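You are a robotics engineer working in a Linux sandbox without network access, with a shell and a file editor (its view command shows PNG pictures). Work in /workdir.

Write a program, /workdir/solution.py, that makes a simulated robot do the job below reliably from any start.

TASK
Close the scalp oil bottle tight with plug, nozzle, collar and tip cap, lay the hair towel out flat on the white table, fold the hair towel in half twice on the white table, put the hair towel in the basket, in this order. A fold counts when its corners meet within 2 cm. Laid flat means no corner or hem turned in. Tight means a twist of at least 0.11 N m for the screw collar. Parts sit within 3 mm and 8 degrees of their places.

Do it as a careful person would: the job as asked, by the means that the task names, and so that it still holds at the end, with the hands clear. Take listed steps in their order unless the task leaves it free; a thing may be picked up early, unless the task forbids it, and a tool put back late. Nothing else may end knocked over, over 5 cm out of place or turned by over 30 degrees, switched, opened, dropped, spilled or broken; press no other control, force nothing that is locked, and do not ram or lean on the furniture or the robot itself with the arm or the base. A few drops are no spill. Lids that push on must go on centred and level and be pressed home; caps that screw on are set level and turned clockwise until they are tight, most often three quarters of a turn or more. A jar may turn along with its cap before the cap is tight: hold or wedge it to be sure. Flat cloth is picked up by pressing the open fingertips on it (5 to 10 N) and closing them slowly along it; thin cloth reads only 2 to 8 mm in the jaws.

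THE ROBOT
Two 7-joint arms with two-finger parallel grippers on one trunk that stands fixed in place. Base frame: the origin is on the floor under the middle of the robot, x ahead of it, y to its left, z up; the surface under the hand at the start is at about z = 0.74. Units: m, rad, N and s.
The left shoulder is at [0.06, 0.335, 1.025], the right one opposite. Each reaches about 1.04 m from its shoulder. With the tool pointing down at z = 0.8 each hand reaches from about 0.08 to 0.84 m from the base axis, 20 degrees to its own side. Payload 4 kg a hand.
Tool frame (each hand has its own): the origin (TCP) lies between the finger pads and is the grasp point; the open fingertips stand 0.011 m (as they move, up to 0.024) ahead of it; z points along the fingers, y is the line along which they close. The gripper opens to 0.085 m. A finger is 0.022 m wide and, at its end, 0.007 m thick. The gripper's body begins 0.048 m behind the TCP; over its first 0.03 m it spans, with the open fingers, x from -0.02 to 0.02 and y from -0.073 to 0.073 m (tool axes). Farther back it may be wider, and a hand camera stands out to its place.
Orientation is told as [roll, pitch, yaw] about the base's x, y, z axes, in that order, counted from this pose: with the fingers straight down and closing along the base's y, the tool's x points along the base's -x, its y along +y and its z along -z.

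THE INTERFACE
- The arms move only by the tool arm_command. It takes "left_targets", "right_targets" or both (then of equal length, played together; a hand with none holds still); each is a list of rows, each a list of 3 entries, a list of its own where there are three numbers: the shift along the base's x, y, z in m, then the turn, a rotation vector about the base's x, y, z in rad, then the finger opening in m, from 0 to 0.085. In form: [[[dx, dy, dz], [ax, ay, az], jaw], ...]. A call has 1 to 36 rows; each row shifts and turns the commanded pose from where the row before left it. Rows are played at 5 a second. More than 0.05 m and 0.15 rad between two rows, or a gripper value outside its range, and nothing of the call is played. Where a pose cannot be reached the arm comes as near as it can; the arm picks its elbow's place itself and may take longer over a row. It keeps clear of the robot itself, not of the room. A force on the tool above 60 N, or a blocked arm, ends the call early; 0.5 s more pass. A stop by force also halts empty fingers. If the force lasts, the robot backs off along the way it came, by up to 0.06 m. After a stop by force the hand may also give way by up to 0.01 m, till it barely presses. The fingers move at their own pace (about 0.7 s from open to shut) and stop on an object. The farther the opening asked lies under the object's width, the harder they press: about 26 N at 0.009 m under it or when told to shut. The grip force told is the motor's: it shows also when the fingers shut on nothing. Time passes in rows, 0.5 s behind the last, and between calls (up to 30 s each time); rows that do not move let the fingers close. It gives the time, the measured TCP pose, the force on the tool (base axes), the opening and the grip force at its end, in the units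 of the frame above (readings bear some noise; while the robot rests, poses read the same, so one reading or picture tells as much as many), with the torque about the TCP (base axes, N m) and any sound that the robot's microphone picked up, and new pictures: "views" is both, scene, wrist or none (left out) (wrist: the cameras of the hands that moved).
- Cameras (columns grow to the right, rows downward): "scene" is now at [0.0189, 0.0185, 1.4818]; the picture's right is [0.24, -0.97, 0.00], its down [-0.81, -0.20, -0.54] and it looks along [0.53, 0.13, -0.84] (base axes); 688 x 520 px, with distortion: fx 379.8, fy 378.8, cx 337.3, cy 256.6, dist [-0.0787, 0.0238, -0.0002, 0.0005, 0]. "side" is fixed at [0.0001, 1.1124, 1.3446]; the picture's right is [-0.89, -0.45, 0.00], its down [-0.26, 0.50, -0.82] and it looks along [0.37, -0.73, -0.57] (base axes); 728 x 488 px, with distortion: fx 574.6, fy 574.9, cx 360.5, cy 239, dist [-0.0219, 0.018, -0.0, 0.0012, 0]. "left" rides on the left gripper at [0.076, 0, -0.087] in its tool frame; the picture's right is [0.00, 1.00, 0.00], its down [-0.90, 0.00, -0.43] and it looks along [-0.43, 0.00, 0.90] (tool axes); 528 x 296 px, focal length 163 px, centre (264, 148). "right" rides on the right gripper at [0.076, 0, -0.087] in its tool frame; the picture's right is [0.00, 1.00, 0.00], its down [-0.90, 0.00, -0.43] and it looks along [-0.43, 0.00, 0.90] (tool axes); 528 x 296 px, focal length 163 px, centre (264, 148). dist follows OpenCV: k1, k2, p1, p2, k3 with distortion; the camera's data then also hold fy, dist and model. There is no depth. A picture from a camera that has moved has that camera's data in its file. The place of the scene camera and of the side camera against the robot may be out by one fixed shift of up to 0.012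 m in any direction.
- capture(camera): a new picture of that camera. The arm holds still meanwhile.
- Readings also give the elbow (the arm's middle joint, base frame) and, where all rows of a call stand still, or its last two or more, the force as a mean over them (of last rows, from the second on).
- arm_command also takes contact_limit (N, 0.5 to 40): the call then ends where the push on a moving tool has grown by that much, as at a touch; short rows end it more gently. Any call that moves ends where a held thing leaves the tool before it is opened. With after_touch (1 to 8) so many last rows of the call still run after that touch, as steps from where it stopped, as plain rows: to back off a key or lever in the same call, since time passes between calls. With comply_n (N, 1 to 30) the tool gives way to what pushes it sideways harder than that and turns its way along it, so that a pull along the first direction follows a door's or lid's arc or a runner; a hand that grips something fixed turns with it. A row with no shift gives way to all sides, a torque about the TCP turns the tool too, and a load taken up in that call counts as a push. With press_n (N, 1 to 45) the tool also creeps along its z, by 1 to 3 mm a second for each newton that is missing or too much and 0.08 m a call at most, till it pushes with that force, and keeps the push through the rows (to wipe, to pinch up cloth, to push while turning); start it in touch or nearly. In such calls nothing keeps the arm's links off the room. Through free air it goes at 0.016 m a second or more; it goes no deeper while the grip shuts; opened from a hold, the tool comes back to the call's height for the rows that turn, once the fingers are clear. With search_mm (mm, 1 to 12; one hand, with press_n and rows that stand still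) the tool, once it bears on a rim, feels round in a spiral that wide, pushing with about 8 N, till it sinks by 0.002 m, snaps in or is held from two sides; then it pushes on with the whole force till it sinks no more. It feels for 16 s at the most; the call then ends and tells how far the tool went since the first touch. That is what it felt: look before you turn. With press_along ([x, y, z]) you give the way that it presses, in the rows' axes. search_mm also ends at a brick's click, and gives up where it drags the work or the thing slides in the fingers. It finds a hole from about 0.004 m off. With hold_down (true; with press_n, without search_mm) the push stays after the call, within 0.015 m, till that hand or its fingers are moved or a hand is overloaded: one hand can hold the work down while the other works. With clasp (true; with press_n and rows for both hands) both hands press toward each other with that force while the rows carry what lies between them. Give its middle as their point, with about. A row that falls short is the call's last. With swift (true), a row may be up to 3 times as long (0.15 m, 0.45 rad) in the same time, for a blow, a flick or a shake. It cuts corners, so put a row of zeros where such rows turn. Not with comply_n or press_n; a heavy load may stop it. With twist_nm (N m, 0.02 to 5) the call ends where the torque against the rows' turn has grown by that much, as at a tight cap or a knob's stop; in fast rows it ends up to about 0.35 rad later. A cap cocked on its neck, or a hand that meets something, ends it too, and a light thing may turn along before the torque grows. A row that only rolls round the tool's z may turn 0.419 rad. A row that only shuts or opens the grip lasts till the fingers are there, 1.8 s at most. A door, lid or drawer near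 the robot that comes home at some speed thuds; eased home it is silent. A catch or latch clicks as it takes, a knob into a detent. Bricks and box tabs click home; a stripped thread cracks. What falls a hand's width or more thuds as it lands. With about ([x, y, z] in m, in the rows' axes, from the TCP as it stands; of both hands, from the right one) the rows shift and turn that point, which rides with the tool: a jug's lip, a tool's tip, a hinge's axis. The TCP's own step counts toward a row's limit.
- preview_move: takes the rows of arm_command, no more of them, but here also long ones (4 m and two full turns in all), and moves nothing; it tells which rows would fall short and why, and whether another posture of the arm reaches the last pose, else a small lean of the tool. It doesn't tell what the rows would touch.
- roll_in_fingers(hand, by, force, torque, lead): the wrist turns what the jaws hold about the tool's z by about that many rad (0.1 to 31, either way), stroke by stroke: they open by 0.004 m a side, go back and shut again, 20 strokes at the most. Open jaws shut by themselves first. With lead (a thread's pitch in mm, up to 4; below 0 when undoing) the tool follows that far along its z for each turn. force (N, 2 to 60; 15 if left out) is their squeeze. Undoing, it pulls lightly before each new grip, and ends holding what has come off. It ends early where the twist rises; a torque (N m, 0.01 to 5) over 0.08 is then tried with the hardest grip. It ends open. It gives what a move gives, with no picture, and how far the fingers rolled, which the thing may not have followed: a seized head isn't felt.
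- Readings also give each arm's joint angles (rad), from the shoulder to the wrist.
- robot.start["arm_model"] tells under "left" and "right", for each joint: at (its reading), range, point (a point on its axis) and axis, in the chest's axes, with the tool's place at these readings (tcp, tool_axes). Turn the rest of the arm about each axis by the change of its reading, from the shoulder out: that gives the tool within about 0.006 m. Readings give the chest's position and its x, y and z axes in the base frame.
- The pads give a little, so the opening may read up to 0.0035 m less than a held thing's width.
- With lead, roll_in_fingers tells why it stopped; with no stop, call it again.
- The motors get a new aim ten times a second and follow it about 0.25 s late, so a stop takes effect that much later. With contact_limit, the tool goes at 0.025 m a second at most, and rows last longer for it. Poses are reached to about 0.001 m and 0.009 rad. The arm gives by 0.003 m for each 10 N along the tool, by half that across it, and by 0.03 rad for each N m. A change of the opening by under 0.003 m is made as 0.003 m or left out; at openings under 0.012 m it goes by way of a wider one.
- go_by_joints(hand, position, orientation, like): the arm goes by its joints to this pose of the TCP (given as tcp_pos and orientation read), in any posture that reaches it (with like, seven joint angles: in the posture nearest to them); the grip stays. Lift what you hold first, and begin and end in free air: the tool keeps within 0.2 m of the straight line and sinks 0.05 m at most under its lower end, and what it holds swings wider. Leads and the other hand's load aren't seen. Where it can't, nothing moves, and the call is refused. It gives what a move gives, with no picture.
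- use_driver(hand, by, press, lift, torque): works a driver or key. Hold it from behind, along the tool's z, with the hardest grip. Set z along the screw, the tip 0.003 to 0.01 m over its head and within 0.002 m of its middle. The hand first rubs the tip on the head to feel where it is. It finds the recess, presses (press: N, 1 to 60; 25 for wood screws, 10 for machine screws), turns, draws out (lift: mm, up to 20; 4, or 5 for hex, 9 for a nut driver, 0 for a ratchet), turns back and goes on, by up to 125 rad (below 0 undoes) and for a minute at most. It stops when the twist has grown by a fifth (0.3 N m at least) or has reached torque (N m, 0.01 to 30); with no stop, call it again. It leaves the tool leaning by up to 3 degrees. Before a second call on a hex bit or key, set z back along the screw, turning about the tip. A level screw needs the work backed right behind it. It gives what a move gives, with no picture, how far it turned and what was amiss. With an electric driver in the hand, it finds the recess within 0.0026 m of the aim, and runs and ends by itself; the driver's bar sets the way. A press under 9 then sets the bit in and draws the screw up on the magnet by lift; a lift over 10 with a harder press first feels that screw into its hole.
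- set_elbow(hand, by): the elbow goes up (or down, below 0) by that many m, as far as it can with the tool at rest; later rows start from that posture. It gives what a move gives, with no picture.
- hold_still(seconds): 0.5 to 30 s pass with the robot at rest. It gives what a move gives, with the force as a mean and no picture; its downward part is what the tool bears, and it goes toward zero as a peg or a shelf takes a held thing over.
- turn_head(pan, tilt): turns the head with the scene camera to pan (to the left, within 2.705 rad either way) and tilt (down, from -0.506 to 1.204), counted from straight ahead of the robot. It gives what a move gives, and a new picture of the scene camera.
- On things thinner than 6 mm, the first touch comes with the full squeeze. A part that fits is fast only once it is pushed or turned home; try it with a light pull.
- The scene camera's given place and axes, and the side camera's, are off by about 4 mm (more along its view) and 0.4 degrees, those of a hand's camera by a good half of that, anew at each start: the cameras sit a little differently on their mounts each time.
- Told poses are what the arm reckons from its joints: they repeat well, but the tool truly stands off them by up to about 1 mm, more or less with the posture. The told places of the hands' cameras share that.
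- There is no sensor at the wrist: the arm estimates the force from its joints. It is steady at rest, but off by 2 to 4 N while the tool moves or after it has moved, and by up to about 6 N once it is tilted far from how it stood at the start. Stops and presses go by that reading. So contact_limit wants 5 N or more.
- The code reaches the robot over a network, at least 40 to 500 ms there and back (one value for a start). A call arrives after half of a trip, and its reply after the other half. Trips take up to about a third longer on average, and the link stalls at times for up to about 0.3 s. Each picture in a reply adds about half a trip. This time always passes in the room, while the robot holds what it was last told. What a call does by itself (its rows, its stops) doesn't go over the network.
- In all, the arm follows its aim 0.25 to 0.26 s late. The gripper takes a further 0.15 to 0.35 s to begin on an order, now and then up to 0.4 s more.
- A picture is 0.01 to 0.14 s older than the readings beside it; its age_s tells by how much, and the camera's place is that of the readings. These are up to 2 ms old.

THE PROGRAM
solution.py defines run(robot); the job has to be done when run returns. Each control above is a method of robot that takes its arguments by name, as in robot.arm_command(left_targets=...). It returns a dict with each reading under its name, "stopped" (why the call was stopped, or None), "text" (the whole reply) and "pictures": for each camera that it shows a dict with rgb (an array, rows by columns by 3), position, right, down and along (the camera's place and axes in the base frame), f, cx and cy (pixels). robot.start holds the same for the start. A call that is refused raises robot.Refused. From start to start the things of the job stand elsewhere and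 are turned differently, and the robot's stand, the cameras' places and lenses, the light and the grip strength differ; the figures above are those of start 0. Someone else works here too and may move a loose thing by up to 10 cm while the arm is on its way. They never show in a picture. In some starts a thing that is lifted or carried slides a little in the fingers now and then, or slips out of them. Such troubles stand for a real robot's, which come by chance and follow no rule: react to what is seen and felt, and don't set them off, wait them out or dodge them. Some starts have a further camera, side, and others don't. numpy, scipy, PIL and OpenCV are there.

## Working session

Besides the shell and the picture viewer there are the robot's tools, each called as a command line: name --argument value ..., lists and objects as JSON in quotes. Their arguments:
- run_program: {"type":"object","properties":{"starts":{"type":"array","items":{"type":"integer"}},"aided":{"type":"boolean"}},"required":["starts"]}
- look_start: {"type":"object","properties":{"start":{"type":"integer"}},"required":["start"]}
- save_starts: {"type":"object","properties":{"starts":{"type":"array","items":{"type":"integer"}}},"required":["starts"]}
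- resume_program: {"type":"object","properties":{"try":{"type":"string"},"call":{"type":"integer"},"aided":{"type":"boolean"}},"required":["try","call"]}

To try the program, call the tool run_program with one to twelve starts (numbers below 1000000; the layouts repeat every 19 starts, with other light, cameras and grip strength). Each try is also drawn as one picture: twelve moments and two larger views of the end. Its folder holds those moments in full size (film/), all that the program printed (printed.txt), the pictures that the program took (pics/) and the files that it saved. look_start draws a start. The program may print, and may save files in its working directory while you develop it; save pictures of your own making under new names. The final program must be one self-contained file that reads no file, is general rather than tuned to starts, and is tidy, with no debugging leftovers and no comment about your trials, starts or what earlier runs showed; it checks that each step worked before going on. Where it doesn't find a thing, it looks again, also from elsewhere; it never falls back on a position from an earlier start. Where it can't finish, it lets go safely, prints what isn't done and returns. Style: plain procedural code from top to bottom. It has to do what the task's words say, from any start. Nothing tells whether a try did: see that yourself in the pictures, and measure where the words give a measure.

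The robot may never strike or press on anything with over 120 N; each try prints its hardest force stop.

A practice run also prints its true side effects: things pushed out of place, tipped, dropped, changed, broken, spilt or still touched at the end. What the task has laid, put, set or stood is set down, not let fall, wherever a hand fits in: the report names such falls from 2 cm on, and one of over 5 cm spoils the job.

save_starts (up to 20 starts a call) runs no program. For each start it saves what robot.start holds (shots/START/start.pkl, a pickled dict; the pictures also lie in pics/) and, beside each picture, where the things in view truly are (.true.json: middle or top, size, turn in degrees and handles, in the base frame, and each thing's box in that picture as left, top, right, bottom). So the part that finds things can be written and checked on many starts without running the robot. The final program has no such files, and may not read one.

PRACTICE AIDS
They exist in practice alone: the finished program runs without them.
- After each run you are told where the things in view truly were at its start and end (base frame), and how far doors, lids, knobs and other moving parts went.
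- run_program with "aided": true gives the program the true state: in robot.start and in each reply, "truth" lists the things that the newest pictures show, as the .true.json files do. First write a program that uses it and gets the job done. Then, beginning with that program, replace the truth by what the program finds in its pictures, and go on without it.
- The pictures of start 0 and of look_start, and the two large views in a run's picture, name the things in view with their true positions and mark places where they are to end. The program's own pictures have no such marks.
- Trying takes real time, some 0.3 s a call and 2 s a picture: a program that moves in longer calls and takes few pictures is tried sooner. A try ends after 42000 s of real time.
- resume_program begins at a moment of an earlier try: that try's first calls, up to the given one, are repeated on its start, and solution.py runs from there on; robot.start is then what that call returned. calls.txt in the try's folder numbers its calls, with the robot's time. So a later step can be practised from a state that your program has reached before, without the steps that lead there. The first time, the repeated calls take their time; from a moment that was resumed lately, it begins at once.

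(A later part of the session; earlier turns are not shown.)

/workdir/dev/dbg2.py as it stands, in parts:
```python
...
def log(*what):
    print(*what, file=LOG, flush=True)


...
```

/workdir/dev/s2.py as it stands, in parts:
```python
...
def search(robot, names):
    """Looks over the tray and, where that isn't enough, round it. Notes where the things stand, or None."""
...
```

```bash
cd /workdir && cat dev/s1.py dev/s2.py
```

```text
"""Closes the scalp oil bottle, then lays the hair towel out flat, folds it twice and puts it in the basket.

Places are in the base frame, in m and rad. The left hand fits the bottle's parts while the right one holds the bottle.
The towel is taken up and trailed out until it lies flat; each fold is aimed at the corners that the hands' cameras see.
"""
import itertools

import cv2
import numpy as np
from scipy import ndimage, optimize
from scipy.spatial.transform import Rotation

HANDS = ("left", "right")
SHOULDER = {"left": np.array([0.06, 0.335, 1.025]), "right": np.array([0.06, -0.335, 1.025])}
DOWN = np.diag([-1.0, 1.0, -1.0])
OPEN = 0.085
LENS = np.array([0.076, 0.0, -0.087])
LENS_AXES = np.array([[0.0, 1.0, 0.0], [-0.903, 0.0, -0.43], [-0.43, 0.0, 0.903]])

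TABLE, TRAY_FLOOR, CLEAR = 0.74, 0.744, 0.93
CELL = 0.002

# Tones are limits of lightness, redness and blueness. Step is how much yellower a dish is than the table.
DISHES = {
    "tray": dict(sides=(0.22, 0.13), rim=0.748, step=0.3, tones=[(4.6, 6), (-0.05, 0.22), (-1, -0.2)]),
    "basket": dict(sides=(0.31, 0.23), rim=0.785, step=0.05, tones=[(4.8, 6), (-0.05, 0.1), (-0.25, 0.03)]),
}

# Width is what the fingers grip, tips is how high over the thing's foot they end, and seat is how high over the bottle's
# foot a part's foot sits. Disc and ring are the height and radius of its coloured face and of its sharpest round edge.
RED, GREEN = [(3, 6), (0.5, 3), (-0.6, 0.3)], [(4, 6), (-2, -0.2), (-1.2, -0.2)]
BLACK, PALE = [(2, 4.55), (-0.2, 0.4), (-0.8, 0.3)], [(4.6, 6), (-0.15, 0.2), (-0.35, 0.2)]
AMBER = [(4.3, 6), (0.19, 0.5), (-1.2, -0.3)]
ROUND = {
    "bottle": dict(width=0.042, tips=0.04, seat=0.0, height=0.1, disc=(0.072, 0.021), ring=(0.1, 0.0105), tones=AMBER),
    "plug": dict(width=0.011, tips=0.012, seat=0.091, height=0.019, disc=(0.01, 0.01), ring=(0.01, 0.01), tones=RED),
    "nozzle": dict(width=0.017, tips=0.004, seat=0.102, height=0.038, disc=(0.005, 0.01), ring=(0.002, 0.011), tones=PALE),
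    "collar": dict(width=0.03, tips=0.008, seat=0.0895, height=0.019, disc=(0.015, 0.015), ring=(0.019, 0.015), tones=BLACK),
    "cap": dict(width=0.014, tips=0.0075, seat=0.131, height=0.016, disc=(0.012, 0.007), ring=(0.016, 0.007), tones=GREEN),
    "closed bottle": dict(width=0.03, tips=0.0975, seat=0.0, height=0.147, disc=(0.143, 0.007), ring=(0.1085, 0.015), tones=GREEN),
}
PARTS = ("plug", "nozzle", "collar", "cap")

# The towel's sides, and how far from a side hem the fingers pinch and how much of the cloth stays beyond them.
LONG, SHORT = 0.454, 0.297
SLANT = np.arctan2(SHORT, LONG)
INSET, FLAP = 0.027, 0.035

# The towel after no, one and two folds: its sides along x and y, the slack on them, how far its outline may stray from
# them, where it lies from the towel's place and the height from which it is looked at.
SHAPES = (dict(sides=[LONG, SHORT], slack=0.012, gap=0.012, middle=(0, 0), height=1.12),
          dict(sides=[0.222, 0.302], slack=0.011, gap=0.016, middle=(-0.08, 0), height=1.02),
          dict(sides=[0.23, 0.155], slack=0.014, gap=0.016, middle=(-0.08, 0.07), height=0.98))

now = {}
place = {}
jaws = {"left": OPEN, "right": OPEN}
stretch = {"left": 0.722, "right": 0.722}
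mounts = {}
whites = {}


# Geometry

def rot(vector):
    return Rotation.from_rotvec(vector).as_matrix()


def unit(vector):
    return np.asarray(vector, float) / (np.linalg.norm(vector) + 1e-12)


def heading(vector):
    return float(np.arctan2(vector[1], vector[0]))


def toward(angle):
    return np.array([np.cos(angle), np.sin(angle)])


def across(vector):
    return np.array([-vector[1], vector[0]])


def spun(vector, angle):
    return rot([0, 0, angle])[:2, :2] @ vector


def nearest_turn(angle, wanted, period=2 * np.pi):
    return angle + period * np.round((wanted - angle) / period)


def least_gap(points, others):
    return np.linalg.norm(np.reshape(points, (-1, 1, 2)) - np.reshape(others, (-1, 2)), axis=2).min(initial=1.0)


def at_height(xy, z):
    return np.concatenate([xy, np.full((*xy.shape[:-1], 1), z)], -1)


def grid(middle, size, cell=CELL, turn=0.0):
    steps = np.arange(-size / 2, size / 2, cell)
    return middle + steps[:, None, None] * toward(turn) + steps[:, None] * across(toward(turn))


# Pictures

def table_colour(rgb):
    """The colour in which a camera shows the white table, the palest part of its picture, even if most of it is burnt out."""
    pale = rgb.min(2)
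    usable = rgb[(pale > 0.7 * np.percentile(pale, 92)) & (rgb.max(2) < 253)]
    return np.median(usable / usable[:, 2:], axis=0) * np.percentile(rgb[..., 2], 92)


def mount_error(picture):
    """How far a hand's camera sits off its told place, in its own axes, from the edges of the open finger pads."""
    tip, root, near, far, inner, middle, outer = 0.0098, -0.0246, 0.0098, -0.0095, 0.0423, 0.0454, 0.0506
    edges = np.array([[(near, inner, tip), (near, outer, tip)], [(near, middle, root), (near, outer, root)],
                      [(near, middle, tip), (near, middle, root)], [(near, outer, tip), (near, outer, root)],
                      [(far, inner, tip), (far, inner, root)], [(near, inner, tip), (far, inner, tip)]])
    edges = (np.concatenate([edges, edges * [1, -1, 1]]) - LENS) @ LENS_AXES.T
    points = edges[:, :1] + np.linspace(0.15, 0.85, 12)[:, None] * (edges[:, 1:] - edges[:, :1])
    light = np.sqrt(picture["rgb"].mean(2) + 4.0)
    slopes = [ndimage.gaussian_filter(light, 1.0, order=order) for order in ((0, 1), (1, 0))]

    def misfit(error):
        seen = points - error
        at = picture["f"] * seen[..., :2] / seen[..., 2:] + [picture["cx"] - 0.5, picture["cy"] - 0.5]
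        slope = np.stack([ndimage.map_coordinates(part, [at[..., 1], at[..., 0]], order=1).mean(1) for part in slopes], 1)
        along = at[:, -1] - at[:, 0]
        steep = np.abs(slope[:, 0] * along[:, 1] - slope[:, 1] * along[:, 0]) / np.linalg.norm(along, axis=1)
        return -np.sum(np.log(steep + 0.15))

    steps = np.arange(-0.006, 0.0061, 0.001)
    return refined(misfit, np.array(min(itertools.product(steps, steps, 1.5 * steps), key=misfit)))


def refined(misfit, first):
    simplex = first + 0.0006 * np.eye(len(first) + 1, len(first))
    return optimize.minimize(misfit, first, method="Nelder-Mead", options={"initial_simplex": simplex, "xatol": 2e-5}).x


def sample(picture, xy, z):
    """The colours that a hand's camera shows at places of one height; NaN where it doesn't show them."""
    seen = (at_height(xy, z) - picture["position"]) @ picture["axes"].T
    scale = picture["f"] / np.where(seen[..., 2] > 0.01, seen[..., 2], np.nan)
    at = np.nan_to_num([picture["cy"] + scale * seen[..., 1] - 0.5, picture["cx"] + scale * seen[..., 0] - 0.5], nan=-9)
    return np.stack([ndimage.map_coordinates(picture["rgb"][..., i], at, float, order=1, cval=np.nan) for i in range(3)], -1)


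def tones(rgb):
    """Lightness, redness and blueness, as logarithms."""
    red, green, blue = np.moveaxis(np.log(rgb + 12.0), -1, 0)
    return np.stack([green, red - green, blue - green], -1)


def within(tone, limits):
    low, high = np.transpose(limits)
    return ((low < tone) & (tone < high)).all(-1)


def front_edge(picture, behind):
    """The x of the table's front edge: a long step from dark to white before a place. Or None."""
    xy = grid(behind - [0.15, 0], 0.5)
    light = np.nan_to_num(sample(picture, xy, TABLE)[..., 1] / 200, nan=2)
    step = np.median((light[6:] - light[:-6]) * (np.abs(light[6:] - 1) < 0.4), axis=1)
    return xy[3:-3, 0, 0][step > 0.7 * step.max()].mean() if step.max() > 0.15 else None


def find_dish(picture, dish, middle, size):
    """The middle and heading of the tray or the basket: a rectangle that is yellower than what lies round it. Or None."""
    cell, best, found = 0.004, 0.42, None
    half = np.round(np.array(dish["sides"]) / 2 / cell).astype(int)
    for turn in np.radians(np.arange(-90, 90, 2)):
        xy = grid(middle, size, cell, turn)
        tone = tones(sample(picture, xy, dish["rim"]))
        floor = ndimage.uniform_filter(1.0 * within(tone, dish["tones"]), 2 * half - 6)
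        blue, sides = ndimage.gaussian_filter(tone[..., 2], 1.2), []
        for axis, way in itertools.product((0, 1), (1, -1)):
            step = np.nan_to_num(np.roll(blue, -2 * way, axis) - np.roll(blue, 2 * way, axis))
            side = ndimage.uniform_filter1d(np.tanh(step / dish["step"]), 2 * half[1 - axis] - 10, 1 - axis)
            sides.append(np.roll(side, -way * half[axis], axis).clip(0))
        score = floor * np.sqrt(np.mean(sides, 0) * np.sort(sides, 0)[1])
        if score.max() > best:
            best, found = score.max(), (xy[np.unravel_index(score.argmax(), score.shape)], turn)
    log("   dish", dish["sides"], found, round(best, 2))
    return found


def find_round(picture, thing, foot, middle, size):
    """The place of the bottle or a part: a disc of its size and colour, with other colours on all sides. Or None."""
    z, radius = thing["disc"]
    xy, offsets = grid(middle, size, 0.001), grid(np.zeros(2), 0.07, 0.001)
    before_fingers = dict(picture, rgb=picture["rgb"][:round(picture["cy"] + 0.08 * picture["f"])])
    tone = tones(sample(before_fingers, xy, foot + z))
    own, apart = 1.0 * within(tone, thing["tones"]), np.linalg.norm(offsets, axis=2)
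    disc, ring = apart < radius, (apart > radius + 0.003) & (apart < radius + 0.012)
    sides = [ring & (offsets @ way > 0.7 * apart) for way in toward(np.arange(8) * np.pi / 4).T]
    like_it = np.max([cv2.filter2D(own + np.isnan(tone[..., 0]), -1, side / side.sum()) for side in sides], 0)
    score = cv2.filter2D(own, -1, disc / disc.sum()) - like_it
    log("   round", thing["width"], round(score.max(), 2), xy[np.unravel_index(score.argmax(), score.shape)].round(4))
    return xy[np.unravel_index(score.argmax(), score.shape)] if score.max() > 0.4 else None


def round_middle(picture, thing, foot, near):
    """The middle of a round thing seen from straight above, and the share of its edges that run round it."""
    z, radius = thing["ring"]
    rings = np.arange(0.45 * radius, radius + 0.003, 0.0005)[:, None, None] * toward(np.arange(48) * np.pi / 24).T

    def edges(xy):
        return np.nan_to_num(np.diff(tones(sample(picture, xy + rings, foot + z)), axis=0)) * [0.5, 1, 1]

    def blur(xy):
        return -np.sum(edges(xy).mean(axis=1) ** 2)

    best = refined(blur, min(grid(near, 0.012, 0.0015).reshape(-1, 2), key=blur))
    return best, -blur(best) / (np.sum((edges(best) ** 2).mean(axis=1)) + 1e-9)


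# Moving the hands

def note(reply):
    """Keeps a reply's readings, takes the colour cast off its pictures and puts their cameras where they truly sit."""
    now.update(reply)
    now["pictures"] = {hand: dict(picture) for hand, picture in (reply.get("pictures") or {}).items() if hand in HANDS}
    for hand, picture in now["pictures"].items():
        picture["rgb"] = 200 * np.minimum(picture["rgb"] / whites[hand], 255 / whites[hand].max())
        picture["axes"] = np.array([picture["right"], picture["down"], picture["along"]])
        picture["position"] = picture["position"] + mounts[hand] @ picture["axes"]
    watch(reply)
    return now


def tcp(hand):
    return np.array(now[hand + "_tcp_pos"], float)


def width(hand):
    return now[hand + "_width"]


def holds(hand):
    return width(hand) > jaws[hand] + 0.0015


def tool_axes(pose):
    """A pose is x, y, z, the yaw of the upright tool, and its lean about the base's x and y."""
    return rot([pose[4], pose[5], 0]) @ rot([0, 0, pose[3]]) @ DOWN


def easy_yaw(hand, xy):
    """The yaw at which the last joint stands in the middle of its range."""
    return heading(np.asarray(xy[:2]) - SHOULDER[hand][:2]) - np.pi


def pose_of(hand):
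    axes = Rotation.from_euler("xyz", now[hand + "_orientation"]).as_matrix() @ DOWN
    lean = np.cross([0, 0, -1], axes[:, 2])
    lean = unit(lean) * np.arctan2(np.linalg.norm(lean), -axes[2, 2])
    wound = now[hand + "_joint angles"][6] * (-1 if hand == "left" else 1)
    yaw = nearest_turn(heading(-(rot(-lean) @ axes)[:, 0]), easy_yaw(hand, tcp(hand)) + wound)
    return np.array([*tcp(hand), yaw, lean[0], lean[1]])


def reachable(hand, pose):
    upper, fore, wrist = 0.421, 0.314, 0.31
    fingers = tool_axes(pose)[:, 2]
    line = pose[:3] - wrist * fingers - SHOULDER[hand]
    span = np.linalg.norm(line)
    if not 0.252 < span < stretch[hand]:
        return False
    line /= span
    along = (upper ** 2 - fore ** 2 + span ** 2) / (2 * span)
    elbow = along * line + np.sqrt(upper ** 2 - along ** 2) * unit(np.array([0, 0, 1]) - line[2] * line)
    return (span * line - elbow) @ fingers / fore > np.cos(1.8)


def upright(xy, z, yaw):
    return np.array([xy[0], xy[1], z, yaw, 0, 0])


def shifted(pose, dx=0.0, dy=0.0, dz=0.0):
    return pose + np.array([dx, dy, dz, 0, 0, 0])


def pose_at(hand, point, yaw=None):
    """The pose at a point, leaning from or to the shoulder no more than the reach asks for."""
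    out = toward(easy_yaw(hand, point) + np.pi)
    yaw = easy_yaw(hand, point) if yaw is None else yaw
    way = 1 if np.linalg.norm(np.add(point, [0, 0, 0.31]) - SHOULDER[hand]) > 0.26 else -1
    for angle in way * np.arange(0, 1.6, 0.02):
        pose = np.array([*point, yaw, angle * out[1], -angle * out[0]])
        if reachable(hand, pose):
            break
    return pose


def level_pose(hand, point, yaw):
    """The pose at a point with both fingertips at one height: it leans only about the line along which they close."""
    out = easy_yaw(hand, point) + np.pi
    way = nearest_turn(yaw, out, np.pi)
    for lean in sorted(np.arange(-0.3, 0.62, 0.02), key=abs):
        twist = np.sign(out - way) * np.clip(2 * lean, 0, min(abs(out - way), 0.25))
        x, y = toward(way + twist)
        pose = np.array([*point, yaw + twist, lean * y, -lean * x])
        if reachable(hand, pose):
            return pose
    return pose_at(hand, point, yaw)


def raised(hand):
    here = pose_of(hand)
    return pose_at(hand, (*here[:2], max(here[2], CLEAR)), here[3])


def aside(hand):
    return pose_at(hand, (0.46, place["towel"][1] + (0.36 if hand == "left" else -0.36), 1.02))


def row(first, second, jaw):
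    turn = Rotation.from_matrix(tool_axes(second) @ tool_axes(first).T).as_rotvec()
    return [(second - first)[:3].tolist(), turn.tolist(), float(jaw)]


def still(jaw, count=1):
    return [[[0, 0, 0], [0, 0, 0], float(jaw)] for _ in range(count)]


def play(robot, rows, views="none", **options):
    count = len(next(iter(rows.values())))
    for first in range(0, count, 36):
        part = {hand + "_targets": own[first:first + 36] for hand, own in rows.items()}
        note(robot.arm_command(**part, views=views, **options))
        jaws.update({hand: own[first:first + 36][-1][2] for hand, own in rows.items()})
        if now["stopped"]:
            break
    return now


def travel(robot, paths, step=0.045, jaw=None, **options):
    """Takes each hand through its list of poses; the hands pass their n-th poses together."""
    at = {hand: pose_of(hand) for hand in paths}
    rows = {hand: [] for hand in paths}
    for leg in zip(*paths.values()):
        goals = dict(zip(paths, leg))
        need = max(max(np.linalg.norm(goals[hand][:3] - at[hand][:3]) / step,
                       np.linalg.norm(goals[hand][3:] - at[hand][3:]) / 0.135) for hand in paths)
        for hand in paths:
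            poses = np.linspace(at[hand], goals[hand], max(1, int(np.ceil(need))) + 1)
            rows[hand] += [row(a, b, jaws[hand] if jaw is None else jaw) for a, b in zip(poses, poses[1:])]
        at = goals
    play(robot, rows, **options)
    shortfall(at, options)
    return now


def move(robot, hand, *poses, **options):
    return travel(robot, {hand: poses}, **options)


def twisted(hand):
    return abs(now[hand + "_joint angles"][2]) > 1.2 or now[hand + "_joint angles"][1] < -0.2


def straighten(robot, hand, pose):
    """Takes a free hand to a pose by the joints, with the elbow over the line from shoulder to wrist."""
    way, easy = -1 if hand == "left" else 1, easy_yaw(hand, pose)
    like = [way * (easy + np.pi), 0.4, 0.0, 1.4, 0.0, 1.35, way * (pose[3] - easy)]
    orientation = Rotation.from_matrix(tool_axes(pose) @ DOWN).as_euler("xyz")
    try:
        note(robot.go_by_joints(hand=hand, position=pose[:3].tolist(), orientation=orientation.tolist(), like=like))
        show("straightened", hand)
    except robot.Refused as refusal:
        print("The", hand, "arm keeps its posture:", refusal)


def swing_elbow(robot, hand, by):
    try:
        note(robot.set_elbow(hand=hand, by=by))
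        log("elbow", now[hand + "_elbow"])
    except robot.Refused as refusal:
        print("The", hand, "elbow stays where it is:", refusal)


def look(robot, poses):
    """Lifts the free hands, takes them to poses and gives their cameras' pictures."""
    travel(robot, {hand: [raised(hand), pose] for hand, pose in poses.items()}, jaw=OPEN, views="wrist")
    astray = [hand for hand in HANDS[::-1] if hand in poses and (twisted(hand) or np.linalg.norm(tcp(hand) - poses[hand][:3]) > 0.05)]
    for hand in astray:
        straighten(robot, hand, poses[hand])
    if astray:
        play(robot, {hand: still(OPEN) for hand in poses}, views="wrist")
    return now["pictures"]


# Finding things

def survey(robot):
    """Finds the towel, the table's edge, the tray and the basket from high above, and picks the places to work at."""
    for hand in HANDS:
        picture = robot.start["pictures"][hand]
        whites[hand], mounts[hand] = table_colour(picture["rgb"]), mount_error(picture)
    note(robot.start)
    for x, y in ((0.5, 0.28), (0.58, 0.4), (0.42, 0.18)):
        poses = {"left": pose_at("left", (x, y, 1.16), -np.pi), "right": pose_at("right", (x, y - 0.48, 1.14), -np.pi)}
        for hand in filter(twisted, HANDS):
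            straighten(robot, hand, poses[hand])
        pictures = look(robot, poses)
        heap = towel_outline(pictures["left"], np.array([x, y - 0.1]), TABLE + 0.02)
        if heap is None:
            continue
        edge = front_edge(pictures["left"], heap.mean(0))
        tray = find_dish(pictures["left"], DISHES["tray"], heap.mean(0) + [0, 0.3], 0.8)
        basket = find_dish(pictures["right"], DISHES["basket"], heap.mean(0) - [0, 0.33], 0.64)
        if edge and tray and basket:
            place.update(heap=heap, edge=edge, tray=tray, basket=basket, towel=np.array([edge + 0.25, basket[0][1] + 0.327]))
            return True
    return False


def outside(name, xy):
    """How far a place lies outside the rim of the tray or the basket; below 0 inside it."""
    middle, turn = place[name]
    return (np.abs(spun(xy - middle, -turn)) - np.array(DISHES[name]["sides"]) / 2).max()


def foot_at(xy):
    return TRAY_FLOOR if outside("tray", xy) < 0 else TABLE


def search(robot, names):
    """Looks over the tray and, where that isn't enough, round it. Notes where the things stand, or None."""
    place.update(dict.fromkeys(names))
    for offset in ((0, 0), (-0.07, -0.14), (0.08, -0.1), (-0.03, 0.12)):
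        middle = place["tray"][0] + offset
        picture = look(robot, {"left": pose_at("left", (middle[0] - 0.04, middle[1], 0.96), -np.pi)})["left"]
        for name in names:
            if place[name] is None:
                place[name] = find_round(picture, ROUND[name], TRAY_FLOOR, middle, 0.3)
        if all(place[name] is not None for name in names):
            return True
    return False


def look_down(robot, xy, z, yaw):
    """The left camera's picture from 0.15 m straight above a point."""
    here, pose = pose_of("left"), upright(xy + LENS[0] * toward(yaw), z + 0.15 + LENS[2], yaw)
    far = np.linalg.norm(here[:2] - pose[:2]) > 0.02 or abs(here[3] - yaw) > 0.1
    over = [upright(here, max(here[2], CLEAR), here[3]), upright(pose, CLEAR, yaw)] if far else []
    return move(robot, "left", *over, pose, jaw=0.05, views="wrist")["pictures"]["left"]


def clear_yaw(name):
    """The yaw at which the left hand keeps clear of the bottle and the other parts while it looks at a thing and grips it."""
    others = [place[other] for other in PARTS if other != name and place[other] is not None]

    def room(yaw):
        ahead, side = toward(yaw), across(toward(yaw))
        hand = [along * ahead + way * half * side for along, half in ((LENS[0], 0.06), (0, 0.06), (-LENS[0], 0.04)) for way in (-1, 0, 1)]
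        fingers = [way * (ROUND[name]["width"] / 2 + 0.013) * side for way in (-1, 1)]
        return min(least_gap(place[name] + hand, place["bottle"]) - 0.04, least_gap(place[name] + fingers, others) - 0.025, 0.025)

    return max(place["yaw"] + np.arange(0, 4.5, 0.2), key=room) if name in PARTS else place["yaw"]


def locate(robot, name):
    """Measures an upright thing from straight above, and searches anew if it has moved. Gives the hand's yaw, or None."""
    thing = ROUND[name]
    for _ in range(6):
        if place[name] is None and not search(robot, [name]):
            break
        guess, foot, yaw = place[name], foot_at(place[name]), clear_yaw(name)
        picture = look_down(robot, guess, foot + thing["ring"][0], yaw)
        place[name] = find_round(picture, thing, foot, guess, 0.12)
        if place[name] is not None and np.linalg.norm(place[name] - guess) < 0.007:
            place[name], share = round_middle(picture, thing, foot, place[name])
            measured(name, place[name], share)
            if share > 0.3:
                return yaw
            place[name] = None
    return None
```

```bash
cd /workdir && cat dev/s3.py dev/s5.py dev/dbg2.py dev/rv.py; cat tools/mk.sh; cat tools/t36.py
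```

```text
# The bottle

def tips_ahead(opening):
    """How far the fingertips stand ahead of the TCP at an opening."""
    return float(np.interp(opening, [0, 0.015, 0.03, 0.05, 0.06, OPEN], [0.024, 0.0238, 0.023, 0.0205, 0.019, 0.011]))


def grip_height(name):
    """The height of the TCP over the foot of a held thing."""
    return ROUND[name]["tips"] + tips_ahead(ROUND[name]["width"])


def has(hand, name):
    return holds(hand) and abs(width(hand) - ROUND[name]["width"]) < 0.0045


def release(robot, name):
    play(robot, {"left": still(ROUND[name]["width"] + 0.016)})
    move(robot, "left", raised("left"), step=0.03)


def pick(robot, name):
    """Grips a thing from above with the left hand and lifts it a little.

    On the closed bottle the fingers stay wider than the nozzle, so that they can't drag it over if the collar slips out."""
    for _ in range(3):
        yaw = locate(robot, name)
        if yaw is None:
            break
        xy, z = place[name], foot_at(place[name]) + grip_height(name)
        move(robot, "left", upright(xy, tcp("left")[2], yaw), upright(xy, z + 0.008, yaw), step=0.025, jaw=ROUND[name]["width"] + 0.018)
        if not now["stopped"]:
            move(robot, "left", upright(xy, z, yaw))
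            play(robot, {"left": still(0.023 if name == "closed bottle" else 0)})
            show("gripped " + name, "left")
        if has("left", name):
            move(robot, "left", upright(xy, z + 0.006, yaw), step=0.003)
            if has("left", name):
                return True
        release(robot, name)
    return False


def set_down(robot, name, xy):
    """Lowers the held thing till it stands, and lets it go."""
    z, yaw = foot_at(xy) + grip_height(name), pose_of("left")[3]
    move(robot, "left", upright(xy, z + 0.004, yaw), step=0.01)
    move(robot, "left", upright(xy, z - 0.002, yaw), step=0.003, contact_limit=6)
    release(robot, name)
    place[name] = xy


def carry_bottle(robot, name, goal):
    """Carries the bottle to a place, round the parts and the towel, just over the table and with a step over the tray's rim."""
    others = [place[part] for part in PARTS if place[part] is not None] + list(place["heap"][::10])
    for _ in range(4):
        if not pick(robot, name):
            break
        start, yaw = place[name], pose_of("left")[3]

        def way(via):
            return np.vstack([np.linspace(a, b, 2 + int(np.linalg.norm(b - a) / 0.014))[1:] for a, b in ((start, via), (via, goal))])

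        via = max(grid((start + goal) / 2, 0.2, 0.02).reshape(-1, 2), key=lambda via: min(least_gap(way(via), others), 0.055) - 0.0007 * len(way(via)))
        feet = [np.interp(abs(outside("tray", xy)), [0.033, 0.048], [TABLE + 0.018, foot_at(xy) + 0.006]) for xy in way(via)]
        move(robot, "left", *[upright(xy, foot + grip_height(name), yaw) for xy, foot in zip(way(via), feet)])
        peek(robot, "carried", name)
        if has("left", name) and not now["stopped"]:
            set_down(robot, name, goal)
            where(robot, "left", goal)
            return True
        release(robot, name)
        place[name] = tcp("left")[:2]
    return False


def holding_poses():
    """The right hand's pose round the bottle, nearly level, and the pose from which it gets there."""
    way, lean = toward(place["yaw"]), np.radians(85)
    hold = np.array([*(place["bottle"] - 0.006 * way), TABLE + 0.048, place["yaw"] + np.pi, lean * way[1], -lean * way[0]])
    return hold, shifted(hold, *(-0.09 * way))


def hold_bottle(robot):
    """Grips the bottle's body from the side with the right hand."""
    for _ in range(3):
        if locate(robot, "bottle") is None:
            break
        back = holding_poses()[1]
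        move(robot, "right", shifted(back, dz=0.12), back, jaw=OPEN)
        seen = place["bottle"]
        if locate(robot, "bottle") is not None and np.linalg.norm(place["bottle"] - seen) < 0.01:
            move(robot, "right", holding_poses()[0], step=0.02)
            play(robot, {"right": still(0)})
            show("holding", "right")
            if has("right", "bottle"):
                return True
            play(robot, {"right": still(OPEN)})
        move(robot, "right", back, shifted(back, dz=0.12))
    return False


def top_is(robot, name):
    """Whether the held bottle shows this part on top; notes where its axis stands."""
    thing = ROUND[name]
    foot, (z, radius) = TABLE + thing["seat"], thing["disc"]
    picture = look_down(robot, place["bottle"], foot + thing["ring"][0], place["yaw"])
    middle, share = round_middle(picture, thing, foot, place["bottle"])
    coloured = within(tones(sample(picture, middle + 0.8 * radius * toward(np.arange(24) * np.pi / 12).T, foot + z)), thing["tones"]).mean()
    measured("top " + name, middle, share, coloured)
    if share > 0.3:
        place["bottle"] = middle
    return share > 0.3 and coloured > 0.4


def set_on_bottle(robot, name):
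    """Lowers the held part onto the bottle, and feels for its seat where it doesn't sink in by itself.

    A part that has slid in the fingers leaves the hand standing a little higher."""
    lead_in = {"plug": 0.0075, "nozzle": 0.003, "collar": 0.0095, "cap": 0.0075}[name]
    home, neck, yaw = TABLE + ROUND[name]["seat"] + grip_height(name), place["bottle"] + V["miss"].get(name, 0), place["yaw"]
    over = home + (0.06 if name == "collar" else 0.018)
    move(robot, "left", raised("left"), upright(neck, max(CLEAR, over), yaw), upright(neck, over + 0.005, yaw), step=0.035)
    peek(robot, "brought", name)
    if not has("left", name):
        return False
    move(robot, "left", upright(neck, over, yaw))
    move(robot, "left", upright(neck, home - 0.002, yaw), step=0.004, contact_limit=6)
    show("touch %.1f" % (1000 * (tcp("left")[2] - home)), "left")
    play(robot, {"left": still(0, 3)}, press_n=9)
    show("light %.1f" % (1000 * (tcp("left")[2] - home)), "left")
    if tcp("left")[2] > home + lead_in:
        play(robot, {"left": still(0, 4)}, press_n=12, search_mm=4)
        show("search %.1f" % (1000 * (tcp("left")[2] - home)), "left")
    return has("left", name) and tcp("left")[2] < home + lead_in + 0.006


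def press_home(robot, name):
    """Presses the held plug or cap till it snaps, if need be with the shut fingertips on its top."""
    snapped = "snap" in play(robot, {"left": still(0, 8)}, press_n=26)["text"]
    show("pressed %.1f" % (1000 * (tcp("left")[2] - TABLE - ROUND[name]["seat"] - grip_height(name))), "left")
    release(robot, name)
    if snapped and not V["thumb"]:
        return True
    top = upright(place["bottle"], TABLE + ROUND[name]["seat"] + ROUND[name]["height"] + tips_ahead(0), place["yaw"])
    play(robot, {"left": still(0)})
    move(robot, "left", shifted(top, dz=0.012), step=0.02)
    move(robot, "left", top, step=0.004, contact_limit=6)
    snapped = "snap" in play(robot, {"left": still(0, 10)}, press_n=45)["text"]
    gap = tcp("left")[2] - top[2]
    show("thumb %.1f" % (1000 * gap), "left")
    move(robot, "left", raised("left"), step=0.02)
    return snapped or gap < 0.0015


def screw_tight(robot, name):
    """Turns the collar clockwise till it stands the twist asked for."""
    for _ in range(4):
        tight = "rose to the torque" in note(robot.roll_in_fingers(hand="left", by=14.0, force=15, torque=0.2, lead=3))["text"]
        show("rolled %.1f" % (1000 * (tcp("left")[2] - TABLE - ROUND[name]["seat"] - grip_height(name))), "left")
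        if tight:
            break
    release(robot, name)
    return tight


def fit(robot, name):
    """Takes a part from where it stands, puts it on the held bottle and makes it fast."""
    for _ in range(3):
        if not pick(robot, name):
            break
        if set_on_bottle(robot, name):
            fast = {"plug": press_home, "collar": screw_tight, "cap": press_home}.get(name)
            if fast is None:
                release(robot, name)
            if (fast is None or fast(robot, name)) and top_is(robot, name):
                place[name] = None
                return True
            break
        if holds("left"):
            move(robot, "left", raised("left"), upright(place[name], CLEAR, clear_yaw(name)), step=0.035)
            set_down(robot, name, place[name])
        else:
            place[name] = None
        top_is(robot, ("bottle", *PARTS)[PARTS.index(name)])
    return False


def close_bottle(robot):
    """Closes the bottle where both hands reach it, between the towel and the tray, and stands it back in its place."""
    if not search(robot, ("bottle", *PARTS)):
        print("The bottle or one of its parts is not to be seen.")
        return False
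    home = place["bottle"]
    spot = np.array([place["edge"] + 0.07, place["towel"][1] + 0.203])
    place["yaw"] = heading(spot - SHOULDER["right"][:2]) - 2 * np.pi
    if not (carry_bottle(robot, "bottle", spot) and hold_bottle(robot)):
        return False
    top_is(robot, "bottle")
    closed = all(fit(robot, name) for name in PARTS)
    back = holding_poses()[1]
    play(robot, {"right": still(OPEN)})
    move(robot, "right", back, shifted(back, dz=0.12), aside("right"))
    place["closed bottle"], place["yaw"] = place["bottle"], heading(home - spot) - np.pi
    return closed and carry_bottle(robot, "closed bottle", home)


# The job

def do_job(robot):
    """Does the steps in their order, and starts over with the towel where a fold comes undone. Gives how many are done."""
    if not survey(robot):
        print("The towel, the tray or the basket is not to be seen.")
        return 0
    if not close_bottle(robot):
        return 0
    log("BOTTLE", now["clock"])
    for _ in range(4):
        outline = flatten(robot)
        if outline is None:
            return 1
        log("FLAT", now["clock"])
        for folds in (0, 1):
            if outline is not None:
                outline = fold(robot, outline, folds)
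        if outline is not None and stow(robot, outline):
            return 4
    return 2 if outline is None else 3


def hands_off(robot):
    """Sets down what is still held, opens the fingers and draws the hands back."""
    for hand in filter(holds, HANDS):
        move(robot, hand, shifted(pose_of(hand), dz=TABLE + 0.03 - tcp(hand)[2]), step=0.005, contact_limit=8)
    for hand in HANDS:
        if tcp(hand)[2] < CLEAR - 0.01 or not jaws[hand]:
            play(robot, {hand: still(OPEN)})
            move(robot, hand, shifted(pose_of(hand), *(-0.1 * tool_axes(pose_of(hand))[:, 2])))


def run(robot):
    steps = ("close the bottle", "lay the towel out flat", "fold it twice", "put it in the basket")
    done = 0
    try:
        done = do_job(robot)
    except robot.Refused as refusal:
        print("The robot refused a move:", refusal)
    hands_off(robot)
    print("Not done: " + ", ".join(steps[done:]) + "." if steps[done:] else "The job is done.")


import time
T0 = time.time()
V = {"peek": True, "miss": {}, "thumb": False, "beyond1": (0.04, 0.047), "land1": ((0.075, 0.135), (0.03, 0.09), (0, 0.062)), "sweep1": None,
     "pinch2": (0.06, 11, 0.034, 0.06), "depth2": 0.014, "off2": 0.028, "land2": ((0.06, 0.1), (0.03, 0.07), (0.008, 0.052), (0, 0.043)),
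     "pinch4": (0.066, 15, 0.047, 0.24), "land4": ((0.155, 0.074), (0.165, 0.064)), "depth4": 0.014, "lead": 0.002, "wait": 9, "shift": 0.0115, "meet": 0.0185}
LOG = open("log.txt", "w")
known = {}
count = [0]


def log(*what):
    print(*what, file=LOG, flush=True)


def brief(reply):
    return [l[:200] for l in reply.get("text", "").split("\n") if l and not any(l.startswith(k) for k in ("clock", "left_", "right_", "chest", "head", "left joints", "right joints"))]


def truth(name):
    return next((t for t in now.get("truth") or [] if name in t["name"]), None)


def watch(reply):
    if reply.get("stopped"):
        log("STOP", reply["clock"], reply["stopped"], *brief(reply))
    elif any("heard" in l for l in brief(reply)):
        log("SOUND", reply["clock"], *brief(reply))
    if not reply.get("pictures"):
        now["truth"] = None
    if time.time() - T0 > V.get("cap", 1e9):
        V["cap"] = 1e9
        raise TimeoutError("dev cap")


def shortfall(at, options):
    for hand, goal in at.items():
        miss = pose_of(hand) - goal
        if not now["stopped"] and (np.linalg.norm(miss[:3]) > 0.006 or np.linalg.norm(miss[3:]) > 0.05):
            log("SHORT", now["clock"], hand, goal.round(3).tolist(), miss.round(3).tolist(), now[hand + "_joint angles"], *brief(now))


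def show(tag, *hands):
    for hand in hands:
        log(tag, "t", now["clock"], "r", round(time.time() - T0), hand[0], pose_of(hand).round(4).tolist(), "F", now[hand + "_force"], "w", now[hand + "_width"], now[hand + "_finger_force"], *brief(now))


def measured(name, xy, share, coloured=None):
    key = {"bottle": "scalp oil bottle", "closed bottle": "collar", "cap": "tip cap"}.get(name.replace("top ", ""), name.replace("top ", ""))
    t = truth(key)
    log("measured", name, now["clock"], xy.round(4), "share", round(share, 2), coloured, t and ("err", ((xy - t["centre"][:2]) * 1000).round(1).tolist(), "z", t["centre"][2]))


def corners(tag):
    t = truth("hair towel")
    log("  ", tag, now["clock"], t and (np.array(t["own_corners"]) * 1000).round().astype(int).tolist(), t and t["lies_open"], "top", t and t["top_z"])
    return t and np.array(t["own_corners"])


def carried(hold, options):
    log("carry", now["clock"], [(pose_of(hand).round(3).tolist(), width(hand), now[hand + "_force"]) for hand in hold])
    if options.get("views"):
        corners("carried")


def seen(outline, picture, middle, z):
    count[0] += 1
    steps = np.arange(-0.4, 0.4, CELL)
    xy = np.stack(np.meshgrid(middle[0] - steps, middle[1] - steps, indexing="ij"), -1)
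    im = np.nan_to_num(sample(picture, xy, z)).clip(0, 255).astype(np.uint8)[..., ::-1].copy()
    px = lambda p: tuple(int(round(v)) for v in ((middle - p[:2] + 0.4) / CELL)[::-1])
    c = corners("look %d" % count[0])
    if outline is not None:
        for tip in tips_of(outline):
            cv2.circle(im, px(tip["xy"]), 4, (0, 0, 255), 1)
        log("   quad", (four_corners(outline) * 1000).round().astype(int).tolist(), "tips", [(t["xy"].round(3).tolist(), round(float(t["angle"]), 2)) for t in tips_of(outline)], "hems", [(round(h["body"], 1), round(float(h["flaw"]), 3)) for h in straight_hems(outline)])
    if c is not None:
        for p in c:
            cv2.circle(im, px(p), 2, (255, 0, 255), -1)
    cv2.imwrite("look%02d.png" % count[0], im)


def peek(robot, tag, name):
    key = {"bottle": "scalp oil bottle", "closed bottle": "scalp oil bottle", "cap": "tip cap"}.get(name, name)
    t = next((t for t in robot.capture(camera="left").get("truth") or [] if key in t["name"]), None) if V["peek"] else None
    log("peek", tag, name, now["clock"], width("left"), t and ((t["centre"] - tcp("left") + [0, 0, grip_height(name) - ROUND[name]["height"] / 2 if "bottle" not in name else grip_height(name) - .05]) * 1000).round(1), t and t["tilt"])




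def where(robot, camera, goal=None):
    t = next((t for t in robot.capture(camera=camera).get("truth") or [] if "scalp oil bottle" in t["name"]), None) if V["peek"] else None
    log("where", camera, now["clock"], goal, t and t["centre"], t and t["tilt"])


_job, _pinch, _let_go, _meet = do_job, pinch, let_go, corners_meet
LANDS = {"M": ((0.16, 0.066), (0.176, 0.052)), "C": ((0.165, 0.06), (0.188, 0.042))}


def glance(robot, tag):
    if V.get("late"):
        note(robot.capture(camera="right"))
        corners("%s %s tcp %s w %s" % (tag, V["late"], (tcp("right") * 1000).round().tolist(), width("right")))


def pinch(robot, grips, yaws, layers):
    V["late"] = {1: None, 2: "F2", 4: "MC"[V["k"] % 2]}[layers]
    V["wait"] = 6 if layers == 2 else 9
    V["land4"] = LANDS["MC"[V["k"] % 2]]
    out = _pinch(robot, grips, yaws, layers)
    glance(robot, "PINCHED")
    return out


def let_go(robot, hands, sweep=None):
    glance(robot, "LANDED")
    _let_go(robot, hands, sweep)
    glance(robot, "LEFT")


def corners_meet(robot, outline):
    log("MEET", _meet(robot, outline))
    return True


def do_job(robot):
    V["k"] = k = int(robot.start["pictures"]["left"]["rgb"].sum()) % 4
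    V.update(cap=6600, peek=False, land4=LANDS["MC"[k % 2]])
    log("START", k)
    try:
        return _job(robot)
    except TimeoutError:
        log("CAP")
        return 0
cd /workdir && cat dev/s1.py dev/s2.py dev/s3.py dev/s4.py dev/s5.py dev/dbg2.py dev/ids.py "$@" > solution.py && python3 -m py_compile solution.py
import sys,re,glob,json,numpy as np
J=lambda a:json.dumps(np.round(a).astype(int).tolist()).replace(' ','')
for d in sorted(glob.glob('runs/%s_start*'%sys.argv[1]),key=lambda s:int(s.split('start')[1])):
    L=open(d+'/log.txt').read().split('\n'); acts=[]; last=None; out=[]; order=None; prev=None
    for i,l in enumerate(L):
        m=re.search(r'(look \d+|PINCHED|LANDED|LEFT)(?: (\w+) tcp (\[.*?\]) w ([\d.]+))? [\d.]+ (\[\[.*?\]\])',l)
        if m: last=np.array(json.loads(m.group(5)))
        if l.startswith('ACTION'): acts.append({'tip':'T','diagonal':'D'}.get(l.split()[1]) or ('N' if l.split()[2]=='0.0' else 'L')+('' if l.split()[3]=='True' else '?'))
        for k in ('MISSED','RECOVER','SPOILT','CAP','STOP'):
            if l.startswith(k): acts.append(k)
        if l.startswith('FLAT') and last is not None:
            acts.append('FLAT@%.0f'%float(l.split()[1]))
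            mid=last.mean(0); key=[(p[1]>mid[1],p[0]>mid[0]) for p in last]
            order=[key.index(k) for k in ((True,True),(True,False),(False,False),(False,True))]; acts.append('o'+''.join(map(str,order)))
        if l.startswith('TILT'): out.append('t'+l[5:])
        if 'STAGGER' in l: out.append('ST'+re.search(r'\[.*?\]',l).group(0))
        if l.startswith('FOLD'): acts.append(l[3:5]+re.sub(r'\s+',',',L[i+1][9:].replace('0.','')))
        if last is None or order is None: continue
        c=last[order]
        if l.startswith('FOLD1'): out.append('\n     F1 L%s R%s'%(J((c[1]-c[0])[:2]),J((c[2]-c[3])[:2])))
        if m and m.group(2):
            t=np.array(json.loads(m.group(3))); w=float(m.group(4))*1000; tag=m.group(2); e=(c-c[0])[1:,:2]
            if m.group(1)=='PINCHED': out.append('\n     %s w%.1f z%s'%(tag,w,J((c[:,2]-t[2])[2 if tag=='F2' else 0:])))
            if m.group(1)=='LANDED': out.append('land w%.1f '%w+('tcp%s'%J(t[:2]-c[0,:2]) if tag=='F2' else 'z%s'%J(c[:,2]-t[2])))
            if m.group(1)=='LEFT':
                out.append('-> x%s y%s z%s =%d'%(J(e[:,0]),J(e[:,1]),J(c[:,2]-740),round(np.linalg.norm(c[:,None,:2]-c[:,:2],axis=2).max())))
                if tag!='F2': out.append('  dx%s dy%s'%(J((e-prev)[:,0]),J((e-prev)[:,1])))
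                prev=e
    print(d.split('start')[1],L[0][6:],' '.join(acts),' '.join(out))
```

```bash
cd /workdir && cat > tools/t37.py <<'E'
import sys,re,glob,json,numpy as np
J=lambda a:json.dumps(np.round(a).astype(int).tolist()).replace(' ','')
def R(a): return np.array([[np.cos(a),np.sin(a),0],[-np.sin(a),np.cos(a),0],[0,0,1]])
for d in sorted(glob.glob('runs/%s_start*'%sys.argv[1]),key=lambda s:int(s.split('start')[1])):
    L=open(d+'/log.txt').read().split('\n'); last=None; order=None; out=[]; turn=0; quad=None; yaw=None
    for i,l in enumerate(L):
        m=re.search(r'(look \d+|PINCHED|LANDED|LEFT)(?: (\w+) tcp (\[.*?\]) w ([\d.]+))? [\d.]+ (\[\[.*?\]\])',l)
        if m: prev=last; last=np.array(json.loads(m.group(5)))
        if 'dish (0.31' in l and 'None' not in l: turn=float(re.search(r'\]\), (?:np.float64\()?(-?[\d.e-]+)',l).group(1))
        if l.startswith('FLAT'):
            mid=last.mean(0); key=[(p[1]>mid[1],p[0]>mid[0]) for p in last]
            order=[key.index(k) for k in ((True,True),(True,False),(False,False),(False,True))]
        if l.startswith('pinched'): yaw=json.loads(re.search(r'\[.*?\]',l).group(0))[3]
        if m and m.group(2) and m.group(2)!='F2':
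            t=np.array(json.loads(m.group(3)))
            if m.group(1)=='PINCHED':
                a=(yaw+np.pi/4)%(np.pi/2)-np.pi/4; t0=t
                out.append('%s body %.2f turn %.2f\n   before %s\n   pinched %s'%(m.group(2),a,turn,J((prev[order]-t)@R(a).T),J((last[order]-t)@R(a).T)))
            if m.group(1)=='LANDED': t1=t; out.append('\n   landed  %s'%J((last[order]-t)@R(turn).T))
            if m.group(1)=='LEFT': out.append('\n   left    %s'%J((last[order]-t1)@R(turn).T))
    print(d.split('start')[1],' '.join(out))
E
python3 tools/t37.py 054; nproc
```

```text
87 M body 0.04 turn -0.03
   before [[-41,60,-29],[-43,73,-24],[-39,69,-16],[-42,56,-11]]
   pinched [[-30,51,-28],[-34,65,-23],[-23,71,7],[-18,52,24]] 
   landed  [[-33,50,-26],[-41,60,-18],[-2,74,20],[6,53,31]] 
   left    [[-50,67,-46],[-51,78,-41],[-47,76,-33],[-49,59,-28]]
88 M body -0.00 turn 0.00
   before [[-40,58,-29],[-43,71,-24],[-40,62,-16],[-42,49,-5]]
   pinched [[-27,52,-29],[-35,63,-19],[-22,64,8],[0,49,30]] 
   landed  [[-29,52,-30],[-39,62,-20],[-11,70,15],[6,50,29]] 
   left    [[-47,66,-45],[-49,79,-42],[-46,75,-31],[-47,58,-21]]
89 C body -0.01 turn 0.03
   before [[-48,57,-30],[-47,68,-25],[-46,62,-17],[-42,59,-11]]
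   pinched [[-22,48,-30],[-38,58,-16],[-32,56,3],[-11,60,25]] 
   landed  [[-22,47,-31],[-38,57,-21],[-31,45,-3],[4,58,31]] 
   left    [[-59,57,-39],[-49,75,-38],[-51,68,-26],[-52,61,-21]]
90 M body -0.16 turn -0.03
   before [[-49,50,-30],[-51,62,-24],[-53,57,-17],[-53,47,-12]]
   pinched [[-32,42,-30],[-39,56,-26],[-38,60,0],[-25,48,27]] 
   landed  [[-32,40,-30],[-36,55,-29],[-20,70,0],[-7,53,29]] 
   left    [[-55,57,-44],[-46,75,-44],[-34,80,-34],[-45,64,-13]]
91 C body -0.06 turn -0.03
   before [[-47,58,-29],[-49,67,-23],[-44,65,-14],[-34,57,-8]]
   pinched [[-34,46,-29],[-38,58,-23],[-24,66,11],[3,58,24]] 
   landed  [[-31,50,-38],[-35,61,-32],[-14,75,7],[6,62,17]] 
   left    [[-40,63,-38],[-38,74,-34],[-31,77,-22],[-31,64,-18]]
92 M body 0.02 turn 0.00
   before [[-43,62,-30],[-44,70,-24],[-39,70,-18],[-44,55,-9]]
   pinched [[-35,45,-30],[-39,58,-29],[-27,71,3],[-9,54,31]] 
   landed  [[-35,44,-33],[-42,57,-29],[-24,75,3],[13,56,30]] 
   left    [[-58,66,-45],[-51,79,-42],[-45,82,-33],[-52,63,-23]]
93 M body -0.12 turn 0.00
   before [[-52,46,-29],[-56,54,-23],[-50,64,-16],[-47,61,-6]]
   pinched [[-19,40,-27],[-32,46,-20],[-35,66,-5],[-24,62,20]] 
   landed  [[-16,44,-30],[-28,50,-21],[-20,75,7],[12,64,26]] 
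   left    [[-56,56,-45],[-57,67,-40],[-38,87,-37],[-41,74,-23]]
94 C body -0.03 turn 0.00
   before [[-42,57,-27],[-44,69,-21],[-42,65,-14],[-37,54,-9]]
   pinched [[-30,51,-24],[-37,60,-10],[-25,64,16],[-5,53,29]] 
   landed  [[-33,50,-23],[-39,59,-13],[-29,61,12],[24,48,29]] 
   left    [[-63,57,-39],[-53,74,-35],[-50,72,-25],[-51,56,-21]]
95 M body 0.02 turn 0.00
   before [[-41,58,-30],[-45,67,-24],[-44,72,-18],[-43,68,-11]]
   pinched [[-27,54,-27],[-34,59,-11],[-28,66,11],[-19,57,27]] 
   landed  [[-35,50,-19],[-33,62,-5],[-23,68,14],[-4,68,19]] 
   left    [[-63,60,-45],[-51,77,-43],[-49,79,-35],[-49,73,-28]]
96 C body 0.02 turn 0.00
   before [[-45,59,-29],[-45,72,-24],[-42,72,-18],[-42,57,-11]]
   pinched [[-28,48,-27],[-38,61,-15],[-28,65,7],[-4,55,29]] 
   landed  [[-32,48,-23],[-41,59,-13],[-24,64,16],[5,54,31]] 
   left    [[-62,59,-37],[-53,78,-36],[-52,76,-26],[-51,60,-20]]
97 M body -0.01 turn -0.03
   before [[-46,59,-29],[-46,67,-23],[-38,71,-14],[-41,63,-9]]
   pinched [[-35,41,-29],[-41,52,-26],[-32,68,3],[-25,57,21]] 
   landed  [[-33,42,-33],[-44,52,-22],[-27,75,0],[-8,66,25]] 
   left    [[-53,65,-45],[-51,76,-41],[-45,81,-34],[-47,67,-26]]
98 M body -0.06 turn -0.03
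   before [[-45,53,-29],[-46,67,-25],[-41,64,-16],[-30,51,-11]]
   pinched [[-30,43,-29],[-39,56,-19],[-27,56,11],[-1,51,23]] 
   landed  [[-32,47,-29],[-42,57,-18],[1,65,23],[10,51,24]] 
   left    [[-62,53,-45],[-54,72,-44],[-50,69,-32],[-48,55,-27]]
2
```

```bash
cd /workdir && ls runs | sed 's/_start.*//' | sort | uniq -c | tail -20; ls runs/054_start90; ls runs/054_start90/pics | tail -20; tail -32 runs/054_start90/log.txt | cut -c1-260
```

```text
      1 032
     12 033
      3 034
     12 035
     12 036
     12 040
     12 041
      1 042
      1 043
      1 044
      1 045
      1 046
      1 047
      1 048
      1 049
      1 050
      1 051
     12 052
     12 053
     12 054
calls.txt
film
film.png
log.txt
look01.png
look02.png
look03.png
look04.png
look05.png
look06.png
look07.png
look08.png
look09.png
pics
printed.txt
solution.py
185_right.json
185_right.png
187_left.json
187_left.png
188_left.json
188_left.png
188_right.json
188_right.png
189_right.json
189_right.png
192_right.json
192_right.png
198_right.json
198_right.png
201_right.json
201_right.png
202_left.json
202_left.png
202_right.json
202_right.png
   carried 457.5 [[456, 175, 859], [459, 340, 748], [459, 328, 743], [459, 171, 856]] 0.31 top 0.875
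   gaps [10.   9.   0.  -0.5] [685.4 335.6]
   gaps [ 4.  -0.5  2.  -1. ] [457.  340.6]
AIM [0.5702 0.3101] -0.046
carry 461.3 [([0.657, 0.307, 0.785, -3.194, 0.0, 0.0], 0.0063, [-1.4, -2.7, 2.5]), ([0.484, 0.312, 0.785, -0.042, 0.143, -0.097], 0.0052, [1.3, -4.2, 3.0])]
   LANDED F2 tcp [484.0, 312.0, 785.0] w 0.0052 461.3 [[460, 316, 777], [462, 349, 752], [462, 338, 744], [462, 313, 775]] 0.25 top 0.794
   LEFT F2 tcp [484.0, 331.0, 880.0] w 0.0459 465.3 [[462, 345, 756], [464, 349, 749], [464, 337, 743], [460, 335, 761]] 0.27 top 0.773
   look 7 470.7 [[462, 345, 756], [464, 349, 749], [464, 337, 743], [460, 335, 761]] 0.27 top 0.773
   quad [[457, 193], [688, 200], [682, 351], [457, 349]] tips [([0.459, 0.197], 1.65), ([0.686, 0.207], 1.75), ([0.684, 0.345], 1.71), ([0.461, 0.344], 1.8)] hems []
FOLD2 470.7
shape? 2 [0.232 0.152 0.225 0.156] 0.0077
   gaps [-1.5  2.   0.   0. ] [458.3 350.9]
   STAGGER [-0.0, 14.5] 472.9 [[462, 345, 756], [464, 349, 749], [464, 337, 743], [460, 335, 761]] 0.27 top 0.773
MEET True
   look 8 475.9 [[462, 345, 756], [464, 349, 749], [464, 337, 743], [460, 335, 761]] 0.27 top 0.773
   quad [[459, 184], [686, 197], [683, 256], [456, 256]] tips [([0.465, 0.191], 1.83), ([0.682, 0.204], 1.78), ([0.682, 0.255], 1.67), ([0.461, 0.255], 1.64)] hems []
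shape? 2 [0.227 0.058 0.226 0.072] 0.0095
   in basket? (np.float64(0.2830000000000007), np.False_)
   dish (0.31, 0.23) (array([ 0.60146993, -0.13970222]), np.float64(-0.03490658503988659)) 0.78
   gaps [-1.5  1.   0.   0. ] [458.4 349.9]
pinched t 486.7 r 3609 r [0.5053, 0.2799, 0.773, -1.7283, 0.0896, -0.267] F [-3.6, -5.0, 15.4] w 0.0155 44.6
   PINCHED M tcp [505.0, 280.0, 773.0] w 0.0155 486.7 [[477, 345, 773], [475, 341, 747], [480, 327, 743], [488, 331, 800]] 0.24 top 0.8
SHORT 488.3 right [0.495, 0.275, 0.795, -1.728, 0.098, -0.07] [-0.001, -0.002, -0.012, 0.007, -0.007, 0.003] [0.838, 1.3, -0.536, 0.504, 0.541, 1.292, 0.325]
carry 488.3 [([0.494, 0.273, 0.783, -1.722, 0.091, -0.066], 0.0126, [1.6, -0.2, 2.4])]
carry 493.9 [([0.725, -0.146, 1.015, -1.766, 0.036, -0.123], 0.0126, [-0.8, -1.8, -2.2])]
carry 501.5 [([0.538, -0.139, 0.791, -1.766, -0.0, -0.002], 0.0118, [-0.3, -0.5, 1.7])]
   LANDED M tcp [538.0, -139.0, 791.0] w 0.0118 501.5 [[520, -68, 791], [504, -83, 762], [507, -98, 761], [533, -86, 820]] 0.23 top 0.82
   LEFT M tcp [522.0, -138.0, 889.0] w 0.0485 506.0 [[507, -58, 757], [495, -62, 747], [485, -80, 747], [495, -73, 778]] 0.27 top 0.786
   look 9 509.1 [[507, -58, 757], [495, -62, 747], [485, -80, 747], [495, -73, 778]] 0.27 top 0.786
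   quad [[476, -208], [698, -239], [721, -93], [485, -55]] tips [([0.475, -0.203], 1.68), ([0.696, -0.23], 1.85), ([0.716, -0.1], 1.8), ([0.488, -0.072], 1.97)] hems []
shape? 2 [0.225 0.148 0.238 0.153] 0.0174
   in basket? (np.float64(-0.023099890054444336), np.False_)
```

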